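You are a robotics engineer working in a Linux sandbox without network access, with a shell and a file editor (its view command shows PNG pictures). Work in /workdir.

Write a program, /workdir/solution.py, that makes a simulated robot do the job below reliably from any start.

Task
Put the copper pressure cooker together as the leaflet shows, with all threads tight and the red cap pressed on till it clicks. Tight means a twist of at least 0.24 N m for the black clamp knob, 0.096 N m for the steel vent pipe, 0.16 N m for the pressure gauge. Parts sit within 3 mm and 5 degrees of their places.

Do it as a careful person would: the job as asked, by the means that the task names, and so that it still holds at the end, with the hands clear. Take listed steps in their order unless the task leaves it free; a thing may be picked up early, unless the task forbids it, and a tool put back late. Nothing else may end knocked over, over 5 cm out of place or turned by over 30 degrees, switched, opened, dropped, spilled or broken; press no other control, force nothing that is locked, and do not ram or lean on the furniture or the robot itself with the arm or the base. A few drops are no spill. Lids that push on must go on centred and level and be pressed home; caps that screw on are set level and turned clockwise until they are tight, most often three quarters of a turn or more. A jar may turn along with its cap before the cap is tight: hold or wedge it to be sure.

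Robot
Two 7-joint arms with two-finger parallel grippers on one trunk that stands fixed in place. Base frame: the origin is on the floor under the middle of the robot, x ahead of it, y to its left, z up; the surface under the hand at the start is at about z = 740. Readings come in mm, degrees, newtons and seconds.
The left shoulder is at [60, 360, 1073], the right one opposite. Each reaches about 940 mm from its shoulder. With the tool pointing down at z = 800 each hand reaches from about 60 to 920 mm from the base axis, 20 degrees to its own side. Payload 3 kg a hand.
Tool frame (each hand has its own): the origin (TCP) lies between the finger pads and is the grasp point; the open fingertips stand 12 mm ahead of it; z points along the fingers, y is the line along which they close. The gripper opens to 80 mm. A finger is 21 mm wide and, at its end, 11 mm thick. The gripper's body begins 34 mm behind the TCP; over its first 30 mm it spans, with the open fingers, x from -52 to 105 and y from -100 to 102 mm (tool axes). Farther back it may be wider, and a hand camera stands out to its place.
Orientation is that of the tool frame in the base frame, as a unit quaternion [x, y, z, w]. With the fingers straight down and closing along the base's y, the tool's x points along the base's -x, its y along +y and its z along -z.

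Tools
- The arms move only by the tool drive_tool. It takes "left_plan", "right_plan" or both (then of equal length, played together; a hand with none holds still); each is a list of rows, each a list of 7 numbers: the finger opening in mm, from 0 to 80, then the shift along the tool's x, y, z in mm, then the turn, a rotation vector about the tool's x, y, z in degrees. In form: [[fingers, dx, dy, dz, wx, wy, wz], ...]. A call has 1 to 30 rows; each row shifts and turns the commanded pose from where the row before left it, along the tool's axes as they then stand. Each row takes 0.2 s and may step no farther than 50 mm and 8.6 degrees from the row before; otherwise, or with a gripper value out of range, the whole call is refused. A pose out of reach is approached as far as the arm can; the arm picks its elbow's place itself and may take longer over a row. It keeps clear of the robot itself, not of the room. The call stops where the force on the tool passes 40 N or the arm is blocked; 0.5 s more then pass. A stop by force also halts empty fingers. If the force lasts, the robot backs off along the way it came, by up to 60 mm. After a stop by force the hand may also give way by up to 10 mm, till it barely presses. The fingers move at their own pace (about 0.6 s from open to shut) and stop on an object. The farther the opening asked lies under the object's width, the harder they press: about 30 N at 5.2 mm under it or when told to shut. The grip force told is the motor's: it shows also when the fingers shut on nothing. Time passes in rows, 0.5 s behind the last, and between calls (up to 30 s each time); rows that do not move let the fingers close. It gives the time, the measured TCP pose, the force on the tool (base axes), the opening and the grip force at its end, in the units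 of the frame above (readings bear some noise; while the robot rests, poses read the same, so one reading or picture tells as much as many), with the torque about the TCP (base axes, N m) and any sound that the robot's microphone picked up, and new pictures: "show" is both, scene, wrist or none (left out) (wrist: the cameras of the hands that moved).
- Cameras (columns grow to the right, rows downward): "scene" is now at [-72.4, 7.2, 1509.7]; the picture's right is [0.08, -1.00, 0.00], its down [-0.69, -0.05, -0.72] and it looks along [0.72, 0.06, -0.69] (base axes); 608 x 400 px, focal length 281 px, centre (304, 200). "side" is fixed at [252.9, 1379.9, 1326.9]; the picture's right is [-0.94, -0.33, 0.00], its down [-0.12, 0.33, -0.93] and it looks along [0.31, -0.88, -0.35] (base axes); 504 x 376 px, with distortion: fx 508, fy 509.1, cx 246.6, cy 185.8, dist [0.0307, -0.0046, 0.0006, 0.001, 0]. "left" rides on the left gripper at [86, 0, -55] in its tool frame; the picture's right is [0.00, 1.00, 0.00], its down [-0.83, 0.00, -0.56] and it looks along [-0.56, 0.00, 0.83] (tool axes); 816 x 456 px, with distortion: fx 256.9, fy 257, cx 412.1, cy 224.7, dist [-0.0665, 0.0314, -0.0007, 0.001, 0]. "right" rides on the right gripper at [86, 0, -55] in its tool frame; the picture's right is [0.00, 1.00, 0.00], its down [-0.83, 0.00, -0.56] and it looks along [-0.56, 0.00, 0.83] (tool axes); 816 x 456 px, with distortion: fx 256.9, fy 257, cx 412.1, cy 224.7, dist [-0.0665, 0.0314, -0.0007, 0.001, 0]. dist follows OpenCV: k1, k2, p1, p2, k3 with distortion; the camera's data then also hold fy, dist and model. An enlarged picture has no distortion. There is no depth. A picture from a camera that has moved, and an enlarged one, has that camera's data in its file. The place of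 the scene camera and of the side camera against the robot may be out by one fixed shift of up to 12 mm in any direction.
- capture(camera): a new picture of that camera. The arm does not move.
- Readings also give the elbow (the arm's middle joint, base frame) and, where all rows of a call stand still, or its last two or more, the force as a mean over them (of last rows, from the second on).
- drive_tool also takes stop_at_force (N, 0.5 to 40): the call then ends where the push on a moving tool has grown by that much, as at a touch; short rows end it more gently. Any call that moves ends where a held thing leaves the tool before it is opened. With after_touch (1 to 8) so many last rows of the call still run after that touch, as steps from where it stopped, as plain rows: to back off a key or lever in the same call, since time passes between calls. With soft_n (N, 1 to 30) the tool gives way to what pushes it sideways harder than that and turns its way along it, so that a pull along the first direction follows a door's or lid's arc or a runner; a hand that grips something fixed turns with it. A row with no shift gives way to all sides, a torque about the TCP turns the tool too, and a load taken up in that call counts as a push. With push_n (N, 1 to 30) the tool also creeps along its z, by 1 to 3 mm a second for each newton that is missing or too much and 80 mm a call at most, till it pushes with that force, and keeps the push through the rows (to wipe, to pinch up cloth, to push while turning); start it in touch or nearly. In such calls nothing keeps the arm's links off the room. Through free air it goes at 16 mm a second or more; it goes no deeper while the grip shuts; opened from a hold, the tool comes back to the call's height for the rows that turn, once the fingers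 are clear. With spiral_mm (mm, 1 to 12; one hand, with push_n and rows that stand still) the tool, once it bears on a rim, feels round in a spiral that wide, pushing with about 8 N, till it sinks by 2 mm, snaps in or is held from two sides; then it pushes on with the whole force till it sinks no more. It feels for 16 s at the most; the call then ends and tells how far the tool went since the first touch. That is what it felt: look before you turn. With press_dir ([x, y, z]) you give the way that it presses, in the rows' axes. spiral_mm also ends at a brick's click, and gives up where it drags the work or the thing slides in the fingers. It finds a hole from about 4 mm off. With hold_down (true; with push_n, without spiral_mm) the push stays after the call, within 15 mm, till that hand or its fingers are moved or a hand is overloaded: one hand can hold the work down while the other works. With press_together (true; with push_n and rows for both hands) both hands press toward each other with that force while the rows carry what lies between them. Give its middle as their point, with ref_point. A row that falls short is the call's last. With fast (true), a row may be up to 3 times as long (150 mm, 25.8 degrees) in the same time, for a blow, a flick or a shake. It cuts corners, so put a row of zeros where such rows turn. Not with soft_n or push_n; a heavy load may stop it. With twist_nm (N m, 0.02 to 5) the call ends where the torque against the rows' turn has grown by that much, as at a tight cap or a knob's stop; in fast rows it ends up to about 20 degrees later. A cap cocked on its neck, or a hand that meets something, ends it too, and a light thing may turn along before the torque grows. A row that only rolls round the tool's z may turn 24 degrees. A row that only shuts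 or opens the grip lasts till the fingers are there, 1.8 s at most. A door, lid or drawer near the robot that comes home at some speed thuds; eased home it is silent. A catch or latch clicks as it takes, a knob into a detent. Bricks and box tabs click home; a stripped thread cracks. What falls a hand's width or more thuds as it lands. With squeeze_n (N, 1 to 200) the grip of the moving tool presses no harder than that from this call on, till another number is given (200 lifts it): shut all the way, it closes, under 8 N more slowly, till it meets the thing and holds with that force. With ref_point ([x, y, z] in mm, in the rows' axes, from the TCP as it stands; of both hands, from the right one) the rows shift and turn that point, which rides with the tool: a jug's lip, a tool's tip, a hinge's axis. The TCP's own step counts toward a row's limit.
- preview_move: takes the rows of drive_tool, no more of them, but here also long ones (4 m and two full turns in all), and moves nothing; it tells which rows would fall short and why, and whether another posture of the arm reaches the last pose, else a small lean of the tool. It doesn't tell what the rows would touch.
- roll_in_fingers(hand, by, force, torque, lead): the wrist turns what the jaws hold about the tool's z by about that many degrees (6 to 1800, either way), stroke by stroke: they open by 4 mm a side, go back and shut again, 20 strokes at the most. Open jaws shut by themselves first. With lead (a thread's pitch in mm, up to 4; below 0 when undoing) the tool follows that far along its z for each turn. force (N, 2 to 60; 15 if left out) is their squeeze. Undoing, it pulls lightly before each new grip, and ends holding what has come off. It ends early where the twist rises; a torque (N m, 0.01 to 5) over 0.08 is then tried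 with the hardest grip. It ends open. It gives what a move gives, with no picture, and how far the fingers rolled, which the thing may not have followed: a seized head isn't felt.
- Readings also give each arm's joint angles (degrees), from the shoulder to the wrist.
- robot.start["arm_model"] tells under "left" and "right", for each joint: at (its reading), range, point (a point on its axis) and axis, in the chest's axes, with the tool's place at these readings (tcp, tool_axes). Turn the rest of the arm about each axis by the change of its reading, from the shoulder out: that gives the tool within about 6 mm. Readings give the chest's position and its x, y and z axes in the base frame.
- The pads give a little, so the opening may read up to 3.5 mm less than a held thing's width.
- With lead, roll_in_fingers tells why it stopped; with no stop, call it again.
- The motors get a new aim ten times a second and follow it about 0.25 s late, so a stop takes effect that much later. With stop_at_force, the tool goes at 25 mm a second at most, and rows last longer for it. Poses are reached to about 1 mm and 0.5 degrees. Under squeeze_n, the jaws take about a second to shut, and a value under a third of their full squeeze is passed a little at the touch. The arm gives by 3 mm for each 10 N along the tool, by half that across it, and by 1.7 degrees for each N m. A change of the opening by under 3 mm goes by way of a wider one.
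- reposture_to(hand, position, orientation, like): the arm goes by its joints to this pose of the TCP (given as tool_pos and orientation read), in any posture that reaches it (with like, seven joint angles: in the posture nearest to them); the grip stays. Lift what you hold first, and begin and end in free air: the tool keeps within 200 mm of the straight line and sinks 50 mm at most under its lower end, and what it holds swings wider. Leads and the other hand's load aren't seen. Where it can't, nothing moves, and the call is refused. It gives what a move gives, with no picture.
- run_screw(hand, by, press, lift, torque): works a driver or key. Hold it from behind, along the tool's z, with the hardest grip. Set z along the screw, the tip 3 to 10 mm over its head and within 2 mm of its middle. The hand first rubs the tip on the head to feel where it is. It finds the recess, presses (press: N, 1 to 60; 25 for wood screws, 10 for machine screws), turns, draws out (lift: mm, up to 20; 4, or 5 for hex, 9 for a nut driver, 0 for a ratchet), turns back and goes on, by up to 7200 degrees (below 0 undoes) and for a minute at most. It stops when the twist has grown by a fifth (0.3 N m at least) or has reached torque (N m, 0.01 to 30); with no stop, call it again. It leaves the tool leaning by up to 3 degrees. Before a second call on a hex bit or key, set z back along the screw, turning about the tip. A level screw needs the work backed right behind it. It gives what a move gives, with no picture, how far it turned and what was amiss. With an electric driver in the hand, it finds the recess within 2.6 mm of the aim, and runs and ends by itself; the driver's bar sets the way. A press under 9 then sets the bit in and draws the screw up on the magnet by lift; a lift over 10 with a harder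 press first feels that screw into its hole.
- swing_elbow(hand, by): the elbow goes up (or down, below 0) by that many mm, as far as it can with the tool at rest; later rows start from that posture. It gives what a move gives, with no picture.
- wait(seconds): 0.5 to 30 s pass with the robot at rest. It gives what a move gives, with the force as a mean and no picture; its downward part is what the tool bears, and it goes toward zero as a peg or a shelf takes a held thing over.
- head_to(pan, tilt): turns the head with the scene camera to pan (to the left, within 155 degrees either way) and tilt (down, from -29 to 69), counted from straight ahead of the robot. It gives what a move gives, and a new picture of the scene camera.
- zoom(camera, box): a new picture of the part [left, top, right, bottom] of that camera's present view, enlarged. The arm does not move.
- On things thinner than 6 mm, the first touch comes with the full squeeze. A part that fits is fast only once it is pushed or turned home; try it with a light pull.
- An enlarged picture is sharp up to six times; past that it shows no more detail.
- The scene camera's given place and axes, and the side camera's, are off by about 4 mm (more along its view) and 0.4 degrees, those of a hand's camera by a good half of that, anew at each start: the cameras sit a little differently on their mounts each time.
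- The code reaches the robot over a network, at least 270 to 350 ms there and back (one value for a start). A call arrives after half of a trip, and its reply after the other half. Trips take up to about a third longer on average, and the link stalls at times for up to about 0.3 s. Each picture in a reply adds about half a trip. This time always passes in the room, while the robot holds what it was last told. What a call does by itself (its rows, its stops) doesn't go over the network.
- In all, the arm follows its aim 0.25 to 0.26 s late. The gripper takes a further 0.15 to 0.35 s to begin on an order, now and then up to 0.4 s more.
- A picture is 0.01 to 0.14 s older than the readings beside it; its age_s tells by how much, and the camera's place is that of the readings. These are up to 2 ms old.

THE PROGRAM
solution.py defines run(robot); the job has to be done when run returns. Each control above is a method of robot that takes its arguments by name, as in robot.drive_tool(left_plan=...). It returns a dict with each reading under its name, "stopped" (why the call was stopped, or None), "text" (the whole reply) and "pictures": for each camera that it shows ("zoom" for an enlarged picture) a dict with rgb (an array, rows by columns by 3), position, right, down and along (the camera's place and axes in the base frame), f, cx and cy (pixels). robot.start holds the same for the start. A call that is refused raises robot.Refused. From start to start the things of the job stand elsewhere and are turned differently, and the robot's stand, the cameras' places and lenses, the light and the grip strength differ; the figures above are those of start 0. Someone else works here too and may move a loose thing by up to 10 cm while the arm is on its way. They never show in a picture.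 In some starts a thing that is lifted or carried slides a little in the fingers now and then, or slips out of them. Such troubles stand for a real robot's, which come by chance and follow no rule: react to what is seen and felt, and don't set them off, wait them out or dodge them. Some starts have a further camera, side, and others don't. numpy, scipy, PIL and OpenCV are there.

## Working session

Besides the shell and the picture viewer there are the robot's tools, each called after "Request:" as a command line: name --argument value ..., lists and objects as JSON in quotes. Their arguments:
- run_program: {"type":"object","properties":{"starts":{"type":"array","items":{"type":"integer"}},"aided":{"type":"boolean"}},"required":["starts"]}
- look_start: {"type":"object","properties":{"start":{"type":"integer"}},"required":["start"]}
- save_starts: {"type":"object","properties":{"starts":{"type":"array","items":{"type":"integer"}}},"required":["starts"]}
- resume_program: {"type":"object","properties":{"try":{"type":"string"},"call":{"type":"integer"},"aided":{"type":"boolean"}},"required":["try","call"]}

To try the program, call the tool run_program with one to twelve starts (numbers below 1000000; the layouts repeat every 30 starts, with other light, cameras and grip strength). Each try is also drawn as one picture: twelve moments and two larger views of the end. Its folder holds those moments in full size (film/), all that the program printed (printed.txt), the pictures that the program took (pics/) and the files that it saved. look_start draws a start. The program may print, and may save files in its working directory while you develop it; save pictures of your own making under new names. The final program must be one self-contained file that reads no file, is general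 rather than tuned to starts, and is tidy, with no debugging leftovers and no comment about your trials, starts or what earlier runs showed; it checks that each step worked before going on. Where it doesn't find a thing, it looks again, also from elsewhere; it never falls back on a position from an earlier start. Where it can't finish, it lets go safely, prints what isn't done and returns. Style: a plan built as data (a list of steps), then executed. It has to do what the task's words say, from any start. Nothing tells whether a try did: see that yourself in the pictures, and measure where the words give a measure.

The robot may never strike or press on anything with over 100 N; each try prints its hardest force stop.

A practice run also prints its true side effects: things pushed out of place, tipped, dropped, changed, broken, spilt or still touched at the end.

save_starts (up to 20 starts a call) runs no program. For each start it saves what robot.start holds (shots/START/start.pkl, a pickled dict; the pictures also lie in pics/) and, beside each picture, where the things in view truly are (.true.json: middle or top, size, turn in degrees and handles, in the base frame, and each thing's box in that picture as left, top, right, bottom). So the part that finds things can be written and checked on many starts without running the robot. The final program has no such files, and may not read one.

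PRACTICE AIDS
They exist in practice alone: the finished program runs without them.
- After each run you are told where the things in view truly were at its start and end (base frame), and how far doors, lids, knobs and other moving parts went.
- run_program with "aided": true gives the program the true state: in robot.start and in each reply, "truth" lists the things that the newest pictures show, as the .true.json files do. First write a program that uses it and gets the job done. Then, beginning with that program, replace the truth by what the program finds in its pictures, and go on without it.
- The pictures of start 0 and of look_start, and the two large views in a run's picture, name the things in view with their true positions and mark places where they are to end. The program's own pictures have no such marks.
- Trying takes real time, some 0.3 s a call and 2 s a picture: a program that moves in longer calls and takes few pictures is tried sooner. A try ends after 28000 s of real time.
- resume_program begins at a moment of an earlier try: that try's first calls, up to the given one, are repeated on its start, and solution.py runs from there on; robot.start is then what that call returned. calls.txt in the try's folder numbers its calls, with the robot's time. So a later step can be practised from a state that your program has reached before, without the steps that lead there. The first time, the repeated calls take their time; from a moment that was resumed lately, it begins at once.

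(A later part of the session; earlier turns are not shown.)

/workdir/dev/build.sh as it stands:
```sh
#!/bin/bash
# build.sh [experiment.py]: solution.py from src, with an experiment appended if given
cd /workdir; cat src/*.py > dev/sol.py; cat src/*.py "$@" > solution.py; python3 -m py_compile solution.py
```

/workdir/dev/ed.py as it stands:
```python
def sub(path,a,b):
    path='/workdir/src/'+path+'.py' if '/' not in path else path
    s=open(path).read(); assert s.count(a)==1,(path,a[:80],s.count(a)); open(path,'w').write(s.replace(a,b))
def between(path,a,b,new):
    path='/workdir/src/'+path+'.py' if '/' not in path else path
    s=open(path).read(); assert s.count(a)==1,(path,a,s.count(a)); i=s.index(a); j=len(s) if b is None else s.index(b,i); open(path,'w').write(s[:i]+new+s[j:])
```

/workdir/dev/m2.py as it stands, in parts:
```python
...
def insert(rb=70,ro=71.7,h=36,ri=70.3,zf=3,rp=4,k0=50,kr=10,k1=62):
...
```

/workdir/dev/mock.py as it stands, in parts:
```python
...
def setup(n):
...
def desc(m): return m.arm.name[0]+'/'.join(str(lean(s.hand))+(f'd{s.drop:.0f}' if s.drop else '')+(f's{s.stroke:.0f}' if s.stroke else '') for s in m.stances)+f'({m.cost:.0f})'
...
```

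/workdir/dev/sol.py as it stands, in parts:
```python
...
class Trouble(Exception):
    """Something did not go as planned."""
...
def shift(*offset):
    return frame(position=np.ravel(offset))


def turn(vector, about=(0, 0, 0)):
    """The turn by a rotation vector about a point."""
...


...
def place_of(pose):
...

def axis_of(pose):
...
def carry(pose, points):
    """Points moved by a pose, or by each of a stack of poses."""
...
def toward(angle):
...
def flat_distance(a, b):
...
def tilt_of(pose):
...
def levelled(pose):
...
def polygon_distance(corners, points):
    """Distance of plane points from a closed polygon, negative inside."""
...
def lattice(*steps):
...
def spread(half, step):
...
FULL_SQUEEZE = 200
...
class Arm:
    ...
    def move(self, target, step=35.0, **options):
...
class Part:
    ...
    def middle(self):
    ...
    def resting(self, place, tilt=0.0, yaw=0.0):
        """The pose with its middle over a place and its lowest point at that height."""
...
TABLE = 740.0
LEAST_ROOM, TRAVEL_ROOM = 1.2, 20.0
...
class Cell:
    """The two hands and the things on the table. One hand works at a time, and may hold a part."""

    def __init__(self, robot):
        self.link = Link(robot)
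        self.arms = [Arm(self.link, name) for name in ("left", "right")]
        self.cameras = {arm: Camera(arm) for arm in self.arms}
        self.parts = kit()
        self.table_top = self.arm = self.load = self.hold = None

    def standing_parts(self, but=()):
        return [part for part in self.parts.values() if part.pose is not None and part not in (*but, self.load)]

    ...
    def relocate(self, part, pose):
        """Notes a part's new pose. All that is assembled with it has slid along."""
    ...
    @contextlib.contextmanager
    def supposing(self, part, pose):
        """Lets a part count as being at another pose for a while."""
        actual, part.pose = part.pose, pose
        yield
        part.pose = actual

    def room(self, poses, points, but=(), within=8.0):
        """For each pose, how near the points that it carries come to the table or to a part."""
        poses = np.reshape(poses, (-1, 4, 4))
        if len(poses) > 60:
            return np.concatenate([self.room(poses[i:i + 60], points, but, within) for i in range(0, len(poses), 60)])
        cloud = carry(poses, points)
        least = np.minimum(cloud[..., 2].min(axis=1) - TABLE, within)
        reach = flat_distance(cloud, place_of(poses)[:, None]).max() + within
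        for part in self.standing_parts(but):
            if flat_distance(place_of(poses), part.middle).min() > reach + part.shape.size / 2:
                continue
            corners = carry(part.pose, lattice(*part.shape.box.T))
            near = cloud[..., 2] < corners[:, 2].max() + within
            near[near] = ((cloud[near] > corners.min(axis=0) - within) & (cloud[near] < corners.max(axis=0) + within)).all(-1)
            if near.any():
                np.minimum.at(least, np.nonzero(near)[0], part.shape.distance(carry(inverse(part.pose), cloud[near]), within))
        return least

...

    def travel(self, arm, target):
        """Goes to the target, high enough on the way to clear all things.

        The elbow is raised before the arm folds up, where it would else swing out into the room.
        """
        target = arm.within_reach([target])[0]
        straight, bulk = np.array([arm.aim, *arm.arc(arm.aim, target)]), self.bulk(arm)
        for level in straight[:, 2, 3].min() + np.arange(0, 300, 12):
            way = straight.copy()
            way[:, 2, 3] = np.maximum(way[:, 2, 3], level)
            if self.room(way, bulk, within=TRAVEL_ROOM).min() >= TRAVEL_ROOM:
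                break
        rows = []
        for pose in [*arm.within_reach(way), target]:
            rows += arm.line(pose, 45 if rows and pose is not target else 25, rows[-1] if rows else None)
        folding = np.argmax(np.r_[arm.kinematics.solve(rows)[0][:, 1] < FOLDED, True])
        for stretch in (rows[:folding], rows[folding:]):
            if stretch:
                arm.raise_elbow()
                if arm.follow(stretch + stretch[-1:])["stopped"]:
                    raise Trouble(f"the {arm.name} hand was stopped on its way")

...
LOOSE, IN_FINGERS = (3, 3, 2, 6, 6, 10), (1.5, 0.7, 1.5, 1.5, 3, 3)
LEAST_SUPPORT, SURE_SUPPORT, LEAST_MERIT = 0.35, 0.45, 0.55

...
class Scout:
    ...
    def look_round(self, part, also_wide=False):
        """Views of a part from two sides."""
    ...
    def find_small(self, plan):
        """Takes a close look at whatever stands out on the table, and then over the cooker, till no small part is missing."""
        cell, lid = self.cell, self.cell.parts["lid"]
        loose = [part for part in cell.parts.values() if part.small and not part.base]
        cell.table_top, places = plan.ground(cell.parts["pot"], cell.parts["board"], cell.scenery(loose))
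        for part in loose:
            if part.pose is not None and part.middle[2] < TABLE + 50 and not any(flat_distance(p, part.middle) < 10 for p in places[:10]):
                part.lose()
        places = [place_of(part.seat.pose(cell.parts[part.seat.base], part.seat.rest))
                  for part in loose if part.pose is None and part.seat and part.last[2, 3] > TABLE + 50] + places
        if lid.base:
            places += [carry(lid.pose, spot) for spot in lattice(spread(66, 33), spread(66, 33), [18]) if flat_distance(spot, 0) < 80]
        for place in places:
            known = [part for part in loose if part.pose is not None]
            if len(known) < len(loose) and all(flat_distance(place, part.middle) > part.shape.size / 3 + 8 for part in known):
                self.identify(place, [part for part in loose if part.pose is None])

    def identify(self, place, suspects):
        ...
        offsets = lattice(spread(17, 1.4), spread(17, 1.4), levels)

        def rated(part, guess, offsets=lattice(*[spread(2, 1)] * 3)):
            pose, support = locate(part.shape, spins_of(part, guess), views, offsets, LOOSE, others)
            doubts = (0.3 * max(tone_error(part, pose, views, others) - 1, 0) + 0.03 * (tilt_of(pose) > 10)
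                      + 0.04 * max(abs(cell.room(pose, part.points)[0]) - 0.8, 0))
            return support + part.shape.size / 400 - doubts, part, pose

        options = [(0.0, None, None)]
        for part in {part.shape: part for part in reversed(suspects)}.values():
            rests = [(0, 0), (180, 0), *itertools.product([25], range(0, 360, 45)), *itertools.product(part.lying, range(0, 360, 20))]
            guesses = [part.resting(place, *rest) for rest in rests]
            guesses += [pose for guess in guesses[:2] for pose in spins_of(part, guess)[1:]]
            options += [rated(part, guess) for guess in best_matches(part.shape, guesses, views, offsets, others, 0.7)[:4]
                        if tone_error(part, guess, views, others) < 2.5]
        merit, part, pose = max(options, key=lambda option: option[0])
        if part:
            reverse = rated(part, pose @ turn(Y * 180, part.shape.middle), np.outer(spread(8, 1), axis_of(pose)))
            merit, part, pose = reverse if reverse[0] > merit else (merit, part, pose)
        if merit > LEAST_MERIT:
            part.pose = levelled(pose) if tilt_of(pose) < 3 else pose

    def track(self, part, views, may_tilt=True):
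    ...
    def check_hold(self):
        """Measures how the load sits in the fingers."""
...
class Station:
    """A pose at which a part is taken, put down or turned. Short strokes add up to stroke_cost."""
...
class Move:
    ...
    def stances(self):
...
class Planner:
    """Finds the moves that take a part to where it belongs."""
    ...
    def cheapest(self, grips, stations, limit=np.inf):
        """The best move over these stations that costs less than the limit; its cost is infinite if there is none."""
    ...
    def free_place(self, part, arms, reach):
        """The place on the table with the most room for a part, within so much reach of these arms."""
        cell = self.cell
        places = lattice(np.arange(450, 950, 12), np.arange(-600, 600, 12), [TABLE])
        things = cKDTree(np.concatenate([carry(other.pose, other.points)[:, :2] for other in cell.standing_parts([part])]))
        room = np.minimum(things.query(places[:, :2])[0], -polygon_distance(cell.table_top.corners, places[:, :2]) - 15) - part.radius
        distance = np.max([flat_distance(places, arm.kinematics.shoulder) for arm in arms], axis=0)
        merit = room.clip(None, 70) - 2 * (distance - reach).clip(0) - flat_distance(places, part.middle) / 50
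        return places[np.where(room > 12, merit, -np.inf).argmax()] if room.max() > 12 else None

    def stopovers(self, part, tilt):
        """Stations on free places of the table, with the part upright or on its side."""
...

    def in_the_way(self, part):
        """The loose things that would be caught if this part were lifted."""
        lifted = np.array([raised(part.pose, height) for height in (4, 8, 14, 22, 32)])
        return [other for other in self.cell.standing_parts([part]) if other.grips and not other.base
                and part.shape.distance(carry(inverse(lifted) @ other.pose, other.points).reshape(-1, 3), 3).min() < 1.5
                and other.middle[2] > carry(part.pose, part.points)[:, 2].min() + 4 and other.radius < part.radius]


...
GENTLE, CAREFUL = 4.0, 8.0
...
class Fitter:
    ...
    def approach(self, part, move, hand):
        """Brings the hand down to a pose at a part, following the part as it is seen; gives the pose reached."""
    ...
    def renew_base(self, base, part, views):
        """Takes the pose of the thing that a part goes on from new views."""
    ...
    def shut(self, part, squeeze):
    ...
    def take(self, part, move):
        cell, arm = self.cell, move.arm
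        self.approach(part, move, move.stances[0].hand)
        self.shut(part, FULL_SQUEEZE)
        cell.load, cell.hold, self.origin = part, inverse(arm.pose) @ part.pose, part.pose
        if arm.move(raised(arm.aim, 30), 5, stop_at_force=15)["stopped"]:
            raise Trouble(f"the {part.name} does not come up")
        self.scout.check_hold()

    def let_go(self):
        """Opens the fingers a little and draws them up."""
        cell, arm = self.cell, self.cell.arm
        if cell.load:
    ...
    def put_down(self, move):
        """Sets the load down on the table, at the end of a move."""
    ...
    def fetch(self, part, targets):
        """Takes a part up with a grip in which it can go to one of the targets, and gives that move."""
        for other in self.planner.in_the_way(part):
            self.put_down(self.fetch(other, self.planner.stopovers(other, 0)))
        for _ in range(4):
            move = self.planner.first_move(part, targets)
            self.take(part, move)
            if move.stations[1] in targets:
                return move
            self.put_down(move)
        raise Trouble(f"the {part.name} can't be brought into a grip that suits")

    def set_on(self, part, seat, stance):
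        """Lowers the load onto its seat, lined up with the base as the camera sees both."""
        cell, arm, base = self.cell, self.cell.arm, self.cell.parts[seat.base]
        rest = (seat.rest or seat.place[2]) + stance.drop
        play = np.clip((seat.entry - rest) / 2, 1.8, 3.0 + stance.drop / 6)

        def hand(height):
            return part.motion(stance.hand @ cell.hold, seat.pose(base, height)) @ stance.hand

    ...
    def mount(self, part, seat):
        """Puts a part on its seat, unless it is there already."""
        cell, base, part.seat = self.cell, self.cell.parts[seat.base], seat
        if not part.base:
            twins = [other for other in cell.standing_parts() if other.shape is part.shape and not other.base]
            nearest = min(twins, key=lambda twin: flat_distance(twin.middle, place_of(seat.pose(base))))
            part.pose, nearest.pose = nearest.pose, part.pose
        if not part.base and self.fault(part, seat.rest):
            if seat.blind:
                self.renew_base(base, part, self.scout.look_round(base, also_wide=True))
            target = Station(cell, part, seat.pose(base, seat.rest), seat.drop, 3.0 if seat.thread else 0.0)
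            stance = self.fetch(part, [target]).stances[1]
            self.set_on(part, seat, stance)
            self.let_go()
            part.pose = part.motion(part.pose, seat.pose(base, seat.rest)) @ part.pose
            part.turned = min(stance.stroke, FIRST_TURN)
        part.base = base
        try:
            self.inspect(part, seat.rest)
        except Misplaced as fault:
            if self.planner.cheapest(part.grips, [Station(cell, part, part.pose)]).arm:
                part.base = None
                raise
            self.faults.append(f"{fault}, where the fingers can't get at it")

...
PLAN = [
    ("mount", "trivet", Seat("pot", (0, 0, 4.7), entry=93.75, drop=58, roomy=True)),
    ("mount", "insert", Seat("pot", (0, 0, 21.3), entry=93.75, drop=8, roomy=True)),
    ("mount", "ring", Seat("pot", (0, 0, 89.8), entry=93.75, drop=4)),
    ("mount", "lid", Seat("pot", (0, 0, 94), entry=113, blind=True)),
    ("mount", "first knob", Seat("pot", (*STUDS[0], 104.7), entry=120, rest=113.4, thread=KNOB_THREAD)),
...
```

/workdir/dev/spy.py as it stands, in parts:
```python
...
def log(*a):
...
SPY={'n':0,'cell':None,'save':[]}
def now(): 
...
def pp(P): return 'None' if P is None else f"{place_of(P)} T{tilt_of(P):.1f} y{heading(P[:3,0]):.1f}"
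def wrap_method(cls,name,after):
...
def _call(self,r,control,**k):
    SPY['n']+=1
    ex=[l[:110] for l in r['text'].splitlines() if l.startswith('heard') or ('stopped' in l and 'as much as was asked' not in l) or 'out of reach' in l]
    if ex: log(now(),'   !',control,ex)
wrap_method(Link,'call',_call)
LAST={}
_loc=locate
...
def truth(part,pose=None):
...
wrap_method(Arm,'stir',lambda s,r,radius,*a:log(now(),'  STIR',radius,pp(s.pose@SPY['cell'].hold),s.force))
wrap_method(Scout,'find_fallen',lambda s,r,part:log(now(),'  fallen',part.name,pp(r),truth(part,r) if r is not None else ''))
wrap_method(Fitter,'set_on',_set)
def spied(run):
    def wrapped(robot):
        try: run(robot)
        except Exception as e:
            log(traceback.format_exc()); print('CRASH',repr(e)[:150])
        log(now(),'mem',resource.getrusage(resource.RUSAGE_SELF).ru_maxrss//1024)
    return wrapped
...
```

```bash
cd /workdir/dev; python3 - <<'E'
from ed import *
# identify threshold
sub('i_scout','LEAST_SUPPORT, SURE_SUPPORT, LEAST_MERIT = 0.35, 0.45, 0.55','LEAST_SUPPORT, SURE_SUPPORT, LEAST_MERIT = 0.35, 0.45, 0.39')
sub('i_scout','return support + part.shape.size / 400 - doubts, part, pose','return support - doubts, part, pose')
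sub('i_scout','''        merit, part, pose = max(options, key=lambda option: option[0])
        if part:
            reverse = rated(part, pose @ turn(Y * 180, part.shape.middle), np.outer(spread(8, 1), axis_of(pose)))
            merit, part, pose = reverse if reverse[0] > merit else (merit, part, pose)
        if merit > LEAST_MERIT:
            part.pose = levelled(pose) if tilt_of(pose) < 3 else pose
''','''        if options:
            merit, part, pose = max(options, key=lambda option: option[0] + option[1].shape.size / 400)
            reverse = rated(part, pose @ turn(Y * 180, part.shape.middle), np.outer(spread(8, 1), axis_of(pose)))
            merit, part, pose = reverse if reverse[0] > merit else (merit, part, pose)
            if merit > LEAST_MERIT:
                part.pose = levelled(pose) if tilt_of(pose) < 3 else pose
''')
sub('i_scout','        options = [(0.0, None, None)]\n','        options = []\n')
sub('i_scout','if flat_distance(spot, 0) < 80]','if 0 < flat_distance(spot, 0) < 80]')
# supposing, vacated, way up
between('g_cell','    def supposing(self, part, pose):','    def room(self','''    def supposing(self, part, pose):
        """Lets a part count as being at another pose for a while, a large one with all that is assembled with it."""
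        actual = {other: other.pose for other in self.parts.values()}
        if not part.small:
            self.relocate(part, pose)
        part.pose = pose
        yield
        for other in actual:
            other.pose = actual[other]

''')
sub('g_cell','self.table_top = self.arm = self.load = self.hold = None','self.table_top = self.arm = self.load = self.hold = self.vacated = None')
sub('g_cell','''    """The two hands and the things on the table. One hand works at a time, and may hold a part."""''','''    """The two hands and the things on the table.

    One hand works at a time, and may hold a part. While the cooker is slid aside, the pose of its lid is kept as vacated.
    """''')
sub('g_cell','''    def travel(self, arm, target):''','''    def way_up(self, arm):
        """The nearest pose, level with the hand, from which it can go straight up with its load."""
        bulk = self.bulk(arm)
        for offset in sorted(lattice(spread(60, 15), spread(60, 15), [0]), key=np.linalg.norm):
            way = [*(offset * part for part in (1 / 3, 2 / 3)), *(offset + Z * height for height in range(0, 120, 8))]
            if self.room([shift(step) @ arm.aim for step in way], bulk).min() > LEAST_ROOM:
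                return shift(offset) @ arm.aim
        return arm.aim

    def travel(self, arm, target):''')
sub('k_fitter','''            raise Trouble(f"the {part.name} does not come up")
        self.scout.check_hold()
''','''            raise Trouble(f"the {part.name} does not come up")
        self.scout.check_hold()
        clear = cell.way_up(arm)
        if flat_distance(place_of(clear), place_of(arm.aim)) > 1 and arm.move(clear, 5, stop_at_force=CAREFUL)["stopped"]:
            raise Trouble(f"the {part.name} does not come out from under the pot")
''')
# planner
sub('j_planner','''        things = cKDTree(np.concatenate([carry(other.pose, other.points)[:, :2] for other in cell.standing_parts([part])]))
        room = np.minimum(things.query(places[:, :2])[0], -polygon_distance(cell.table_top.corners, places[:, :2]) - 15) - part.radius
''','''        taken = [carry(other.pose, other.points) for other in cell.standing_parts([part])]
        if cell.vacated is not None:
            taken.append(carry(cell.vacated, cell.parts["lid"].points))
        to_things = cKDTree(np.concatenate(taken)[:, :2]).query(places[:, :2])[0]
        room = np.minimum(to_things, -polygon_distance(cell.table_top.corners, places[:, :2]) - 15) - part.radius
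''')
sub('j_planner','''    def in_the_way(self, part):''','''    def slide_to(self, pose):
        """The move that slides the closed cooker by its lid, till the lid has that pose."""
        lid = self.cell.parts["lid"]
        return self.cheapest(lid.grips, [Station(self.cell, lid, lid.pose), Station(self.cell, lid, pose)])

    def slide_away_from(self, part):
        """The move that slides the closed cooker aside, if a part lies too close under it to be gripped well."""
        cell, pot, lid = self.cell, self.cell.parts["pot"], self.cell.parts["lid"]

        def gap(offset):
            return flat_distance(carry(pot.pose, pot.points) + offset, part.middle).min()

        if not lid.base or gap(0) > 45 or part.middle[2] > TABLE + 50 or self.cheapest(part.grips, [Station(cell, part, part.pose)], 10).arm:
            return None
        assembly = [other for other in cell.standing_parts() if other.root is pot]
        offsets = [length * toward(way) for length in (40, 60, 80) for way in range(0, 360, 30)]
        offsets = [offset for offset in offsets if gap(offset) > 35
                   and cell.room([shift(offset * share + Z * 5) @ pot.pose for share in (0.5, 1)], pot.points, assembly).min() > 4]
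        offsets.sort(key=lambda offset: np.linalg.norm(offset) / 10 - min(gap(offset), 55))
        return next((move for move in (self.slide_to(shift(offset) @ lid.pose) for offset in offsets) if move.arm), None)

    def in_the_way(self, part):''')
sub('k_fitter','''        for other in self.planner.in_the_way(part):
            self.put_down(self.fetch(other, self.planner.stopovers(other, 0)))
''','''        for other in self.planner.in_the_way(part):
            self.put_aside(other)
''')
sub('k_fitter','''    def set_on(self, part, seat, stance):''','''    def put_aside(self, part):
        self.put_down(self.fetch(part, self.planner.stopovers(part, 0)))

    def slide(self, move):
        """Slides the closed cooker over the table by the handle of its lid."""
        cell, arm, lid = self.cell, move.arm, self.cell.parts["lid"]
        if not arm:
            raise Trouble("no hand can slide the cooker back")
        goal, start = place_of(move.stations[1].pose), self.approach(lid, move, move.stances[0].hand)
        self.shut(lid, FULL_SQUEEZE)
        arm.move(shift((goal - place_of(lid.pose)) * [1, 1, 0]) @ arm.aim, 3, stop_at_force=25)
        cell.relocate(lid, shift((place_of(arm.pose) - place_of(start)) * [1, 1, 0]) @ lid.pose)
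        self.let_go()
        self.renew_base(lid.base, None, self.scout.look_round(lid, also_wide=True))
        if flat_distance(place_of(lid.pose), goal) > 12:
            raise Trouble("the cooker did not slide all the way")

    def bring_out(self, part):
        """If a part lies close under the cooker: slides the cooker aside, puts the part in the open and slides the cooker back."""
        cell, aside = self.cell, self.planner.slide_away_from(part)
        if aside:
            cell.vacated = cell.parts["lid"].pose if cell.vacated is None else cell.vacated
            self.slide(aside)
        if cell.vacated is not None:
            if flat_distance(part.middle, place_of(cell.vacated)) < 170:
                self.put_aside(part)
            self.slide(self.planner.slide_to(cell.vacated))
            cell.vacated = None

    def set_on(self, part, seat, stance):''')
sub('k_fitter','''            if seat.blind:
                self.renew_base(base, part, self.scout.look_round(base, also_wide=True))
            target''','''            self.bring_out(part)
            if seat.blind:
                self.renew_base(base, part, self.scout.look_round(base, also_wide=True))
            target''')
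E
./build.sh; cd ..; for r in 030_start19 030_start31 030_start32; do echo == $r; grep -E "FORCED|TROUBLE" runs/$r/log.txt | cut -c1-160 | head -12; grep "  id \[" runs/$r/log.txt | tail -2 | cut -c1-260; done
```

```text
== 030_start19
[381s c141 cpu168]   FORCED DROP ring [694.3 277.6 793.8] T0.5 y0.2
[381s c141 cpu168]   TROUBLE the left hand was stopped on its way
[1857s c853 cpu338]   FORCED DROP weight [670.   70.7 890.5] T0.3 y-78.4
[1857s c853 cpu338]   TROUBLE the right hand was stopped on its way
[1916s c881 cpu354]   TROUBLE no hand can move the weight from where it is
[1970s c905 cpu365]   TROUBLE no hand can move the weight from where it is
[2019s c928 cpu377]   TROUBLE no hand can move the weight from where it is
[2072s c951 cpu390]   TROUBLE no hand can move the weight from where it is
[2123s c974 cpu403]   TROUBLE no hand can move the weight from where it is
[2072s c951 cpu387]   id [655. -10. 740.] weight [648.3 -24.  752.7] T90.3 y-96.3 mid [649.6 -11.3 752.7] s0.78 tone 0.7  TRUE weight [649.0, -11.0, 753.0] y-6.0 T90 err[ 0.6 -0.3 -0.3]
[2123s c974 cpu400]   id [657.5 -12.5 740. ] weight [648.7 -24.1 753.1] T89.4 y84.0 mid [650.  -11.4 753.2] s0.81 tone 0.4  TRUE weight [649.0, -11.0, 753.0] y-6.0 T90 err[ 1.  -0.4  0.2]
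== 030_start31
[297s c95 cpu154]   FORCED DROP insert [761.9 -21.6 890. ] T0.2 y26.0
[297s c95 cpu154]   TROUBLE the right hand was stopped on its way
[422s c135 cpu203]   FORCED DROP first knob [648.4 199.4 768.9] T8.3 y42.4
[422s c135 cpu203]   TROUBLE the first knob does not come up
[1406s c548 cpu370]   FORCED DROP vent pipe [659.9 -58.2 877.6] T0.2 y44.6
[1406s c548 cpu370]   TROUBLE the left hand was stopped on its way
[1467s c576 cpu387]   TROUBLE no hand can move the vent pipe from where it is
[1524s c599 cpu403]   TROUBLE no hand can move the vent pipe from where it is
[1580s c623 cpu420]   TROUBLE no hand can move the vent pipe from where it is
[1638s c646 cpu436]   TROUBLE no hand can move the vent pipe from where it is
[1693s c669 cpu452]   TROUBLE no hand can move the vent pipe from where it is
[1638s c646 cpu431]   id [662.5 -55.  740. ] vent pipe [660.2 -56.4 739.5] T0.0 y-0.0 mid [660.2 -56.4 755.4] s0.62 tone 0.7  TRUE vent pipe [660.0, -57.0, 756.0] y95.0 T0 err[ 0.2  0.6 -0.6]
[1693s c669 cpu446]   id [662.5 -55.  740. ] vent pipe [659.9 -56.5 740.7] T0.0 y-0.0 mid [659.9 -56.5 756.6] s0.48 tone 0.9  TRUE vent pipe [660.0, -57.0, 756.0] y95.0 T0 err[-0.1  0.5  0.6]
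== 030_start32
[852s c368 cpu240]   TROUBLE the second knob is not where it was
[2036s c949 cpu399]   FORCED DROP weight [698.4  72.7 858.7] T12.9 y97.4
[2036s c949 cpu399]   TROUBLE the left hand was stopped on its way
[2095s c977 cpu414]   TROUBLE no hand can move the weight from where it is
[2149s c1001 cpu427]   TROUBLE no hand can move the weight from where it is
[2200s c1024 cpu441]   TROUBLE no hand can move the weight from where it is
[2255s c1047 cpu456]   TROUBLE no hand can move the weight from where it is
[2308s c1070 cpu470]   TROUBLE no hand can move the weight from where it is
[2255s c1047 cpu452]   id [695.  25. 740.] weight [690.3  35.2 754.4] T90.7 y84.7 mid [689.8  22.4 754.3] s0.89 tone 0.6  TRUE weight [690.0, 22.0, 753.0] y-2.0 T90 err[-0.2  0.4  1.3]
[2308s c1070 cpu467]   id [697.5  22.5 740. ] weight [690.4  35.6 753.9] T90.0 y-125.3 mid [690.   22.8 754. ] s0.71 tone 0.6  TRUE weight [690.0, 22.0, 753.0] y-2.0 T90 err[0.  0.8 1. ]
```

```bash
cd /workdir; cat > dev/mock2.py <<'E'
# dead zone cases, offline
import sys; sys.path.insert(0,'/workdir/dev')
from mock import *
def case(n,name,rel,tilt,yaw):
    c=setup(n); pl=Planner(c); pot=c.parts['pot']; lid=c.parts['lid']; out=[]
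    for a,nm,*s in PLAN:
        if a=='mount':
            if nm==name: seat=s[0]; break
            p=c.parts[nm]; p.base,p.seat=c.parts[s[0].base],s[0]; p.pose=s[0].pose(p.base)
    p=c.parts[name]; p.pose=p.resting(place_of(pot.pose)+[*rel,0],tilt,yaw); t=time.process_time()
    m=pl.slide_away_from(p)
    try:
        if m:
            out.append('slide '+desc(m)+str(place_of(m.stations[1].pose)-place_of(lid.pose))); c.vacated=lid.pose; c.relocate(lid,m.stations[1].pose)
            p.pose=fetch(c,pl,p,pl.stopovers(p,0),out).stations[1].pose; out.append(f'put {p.middle[:2]-place_of(c.vacated)[:2]}')
            b=pl.slide_to(c.vacated); out.append('back '+desc(b)); c.relocate(lid,c.vacated); c.vacated=None
        fetch(c,pl,p,[Station(c,p,seat.pose(c.parts[seat.base],seat.rest),seat.drop,3.0 if seat.thread else 0.0)],out)
    except Trouble as e: out.append('!!'+str(e))
    print(n,place_of(pot.pose)[:2],name,rel,tilt,f'{time.process_time()-t:.0f}s',*out,flush=True)
cases=[(19,'weight',(-91,-20),90,-6),(1,'vent pipe',(-90,-30),0,0),(2,'weight',(-86,-40),90,0),(6,'first knob',(-30,100),0,0),(3,'gauge',(-80,70),74,40),(14,'cap',(10,-100),0,0),(5,'second knob',(70,75),0,0),(7,'gauge',(-100,0),0,0)]
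for c in cases[int(sys.argv[1])::2]: case(*c)
E
(timeout 560 python3 dev/mock2.py 0 > /tmp/m1.txt 2>&1 &  timeout 560 python3 dev/mock2.py 1 > /tmp/m2.txt 2>&1; wait); cat /tmp/m1.txt /tmp/m2.txt | cut -c1-260
```

```text
19 [740.   4.] weight (-91, -20) 90 218s slide l16/16(2)[60.  0.  0.] l35/35(13) >[666. 228.]T90 l35/55d6(14) put [-50. 200.] back l16/16(2) l0/0(0)
2 [776. -31.] weight (-86, -40) 90 175s slide r16/16(3)[60.  0.  0.] l5/5(13) >[666. 228.]T90 l45/45d12(17) put [-86.  91.] back r16/16(3) l25/25(6)
3 [775. -16.] gauge (-80, 70) 74 15s slide l8/8(1)[ 35. -20.   0.] !!no hand can move the gauge from where it is
5 [740. -66.] second knob (70, 75) 0 36s slide r0/0(0)[-30. -52.   0.] l45/45(13) put [ 46. 210.] back r0/0(0) l25/25s45(9)
1 [740.   4.] vent pipe (-90, -30) 0 18s slide l16/16(2)[60.  0.  0.] l0/0(2) put [-50. 200.] back l16/16(2) l0/0s105(2)
6 [776. 110.] first knob (-30, 100) 0 21s slide l16/16(2)[ 52. -30.   0.] l16/16(2) put [-26. 214.] back l16/16(2) l0/0s165(1)
14 [776.  40.] cap (10, -100) 0 15s slide l0/0(0)[ 0. 80.  0.] r8/8(3) put [-158. -196.] back l0/0(0) r0/0(1)
7 [776. -31.] gauge (-100, 0) 0 26s r35/35s120(8)
```

```bash
cd /workdir/dev; python3 - <<'E'
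from ed import *
between('j_planner','    def slide_away_from(self, part):','    def in_the_way(self, part):','''    def slide_away_from(self, part):
        """The move that slides the closed cooker aside, if a part lies too close under it to be gripped well."""
        cell, pot, lid = self.cell, self.cell.parts["pot"], self.cell.parts["lid"]

        def gap(offset):
            return flat_distance(carry(pot.pose, pot.points) + offset, part.middle).min()

        if not lid.base or gap(0) > 45 or part.middle[2] > TABLE + 50 or self.cheapest(part.grips, [Station(cell, part, part.pose)], 5).arm:
            return None
        assembly = [other for other in cell.standing_parts() if other.root is pot]
        for offset in sorted((length * toward(way) for length in (35, 55, 75) for way in range(0, 360, 30)), key=gap, reverse=True):
            way = [shift(offset * share + Z * 5) @ pot.pose for share in (0.5, 1)]
            if gap(offset) > gap(0) + 20 and cell.room(way, pot.points, assembly).min() > 4:
                move = self.slide_to(shift(offset) @ lid.pose)
                if move.arm and move.cost < 8:
                    return move
        return None

''')
E
./build.sh; cd ..; python3 - <<'E'
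import sys; sys.path.insert(0,'/workdir/dev')
from mock import *
o=[]
for n in range(20):
    c=setup(n); pot=c.parts['pot']; o.append((n,*min((int(flat_distance(carry(pot.pose,pot.points),p.middle).min()),p.name[:6]) for p in c.parts.values() if p.small)))
print(o)
E
sed -i 's/^cases=.*/cases=[(3,"gauge",(-80,70),74,40),(1,"vent pipe",(-90,-30),0,0),(14,"cap",(10,-100),0,0),(7,"gauge",(-100,0),0,0),(6,"first knob",(-30,100),0,0),(2,"weight",(-86,-40),0,0)]/' dev/mock2.py; (timeout 500 python3 dev/mock2.py 0 > /tmp/m1.txt 2>&1 &  timeout 500 python3 dev/mock2.py 1 > /tmp/m2.txt 2>&1; wait); cat /tmp/m1.txt /tmp/m2.txt | cut -c1-260
```

```text
[(0, 57, 'weight'), (1, 58, 'weight'), (2, 76, 'cap'), (3, 74, 'cap'), (4, 102, 'gauge'), (5, 54, 'weight'), (6, 58, 'weight'), (7, 74, 'cap'), (8, 74, 'cap'), (9, 58, 'weight'), (10, 74, 'cap'), (11, 105, 'vent p'), (12, 58, 'weight'), (13, 102, 'gauge'), (14, 58, 'weight'), (15, 58, 'weight'), (16, 74, 'cap'), (17, 74, 'cap'), (18, 69, 'vent p'), (19, 74, 'cap')]
3 [740.   4.] gauge (-80, 70) 74 62s slide r8/8(2)[ 65. -38.   0.] l34/15(14) >[654. 420.]T90 l45/45(6) put [-50. 212.] back r8/8(2) l16/16s105(4)
14 [776.  40.] cap (10, -100) 0 13s slide l0/0(0)[ 0. 75.  0.] r16/16(4) put [  10. -208.] back l0/0(0) r0/0(0)
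6 [776. 110.] first knob (-30, 100) 0 13s slide l16/16(2)[ 65. -38.   0.] l0/0(0) put [-26. 214.] back l16/16(2) l0/0s165(1)
1 [740.   4.] vent pipe (-90, -30) 0 15s slide l8/8(1)[65. 37.  0.] r0/0(1) put [ -50. -196.] back l8/8(1) r0/0s105(2)
7 [776. -31.] gauge (-100, 0) 0 34s slide r25/25(3)[75.  0.  0.] l0/0(0) put [ -2. 223.] back r25/25(3) l35/35s90(6)
2 [776. -31.] weight (-86, -40) 0 18s slide l25/25(3)[65. 37.  0.] r0/0(0) put [ -50. -209.] back r25/25(3) r0/0(0)
```

```bash
cd /workdir/dev; python3 - <<'E'
from ed import *
sub('/workdir/dev/spy.py','''    SPY['n']+=1
''','''    SPY['n']+=1
    for h in ('left','right'):
        e=self.readings[h+'_elbow']; j=self.readings[h+'_joint angles']
        if abs(e[1])>SPY.get(h,(0,))[0]: SPY[h]=(abs(e[1]),SPY['n'],j[:4])
''')
sub('/workdir/dev/spy.py',"""        log(now(),'mem',resource.getrusage(resource.RUSAGE_SELF).ru_maxrss//1024)""","""        log(now(),'mem',resource.getrusage(resource.RUSAGE_SELF).ru_maxrss//1024,'ELBOW',SPY['left'],SPY['right'])""")
sub('/workdir/dev/spy.py',"lambda s,r,part:log(now(),'  fallen'","lambda s,r,part,plan:log(now(),'  fallen'")
sub('/workdir/dev/spy.py',"def spied(run):","""wrap_method(Fitter,'slide',lambda s,r,m:log(now(),'  SLID',desc(m),pp(s.cell.parts['lid'].pose),truth(s.cell.parts['pot'])))
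wrap_method(Cell,'way_up',lambda s,r,arm:np.linalg.norm(place_of(r)-place_of(arm.aim))>1 and log(now(),'  WAY UP',place_of(r)-place_of(arm.aim)))
def spied(run):""")
sub('/workdir/dev/spy.py',"if ex: log(","if ex and control!='swing_elbow': log(")
sub('g_cell','''            way = [*(offset * part for part in (1 / 3, 2 / 3)), *(offset + Z * height for height in range(0, 120, 8))]''','''            way = [offset / 2, *(offset + Z * height for height in range(0, 120, 8))]''')
E
./build.sh dev/spy.py dev/drop.py
```

```text
(no output)
```

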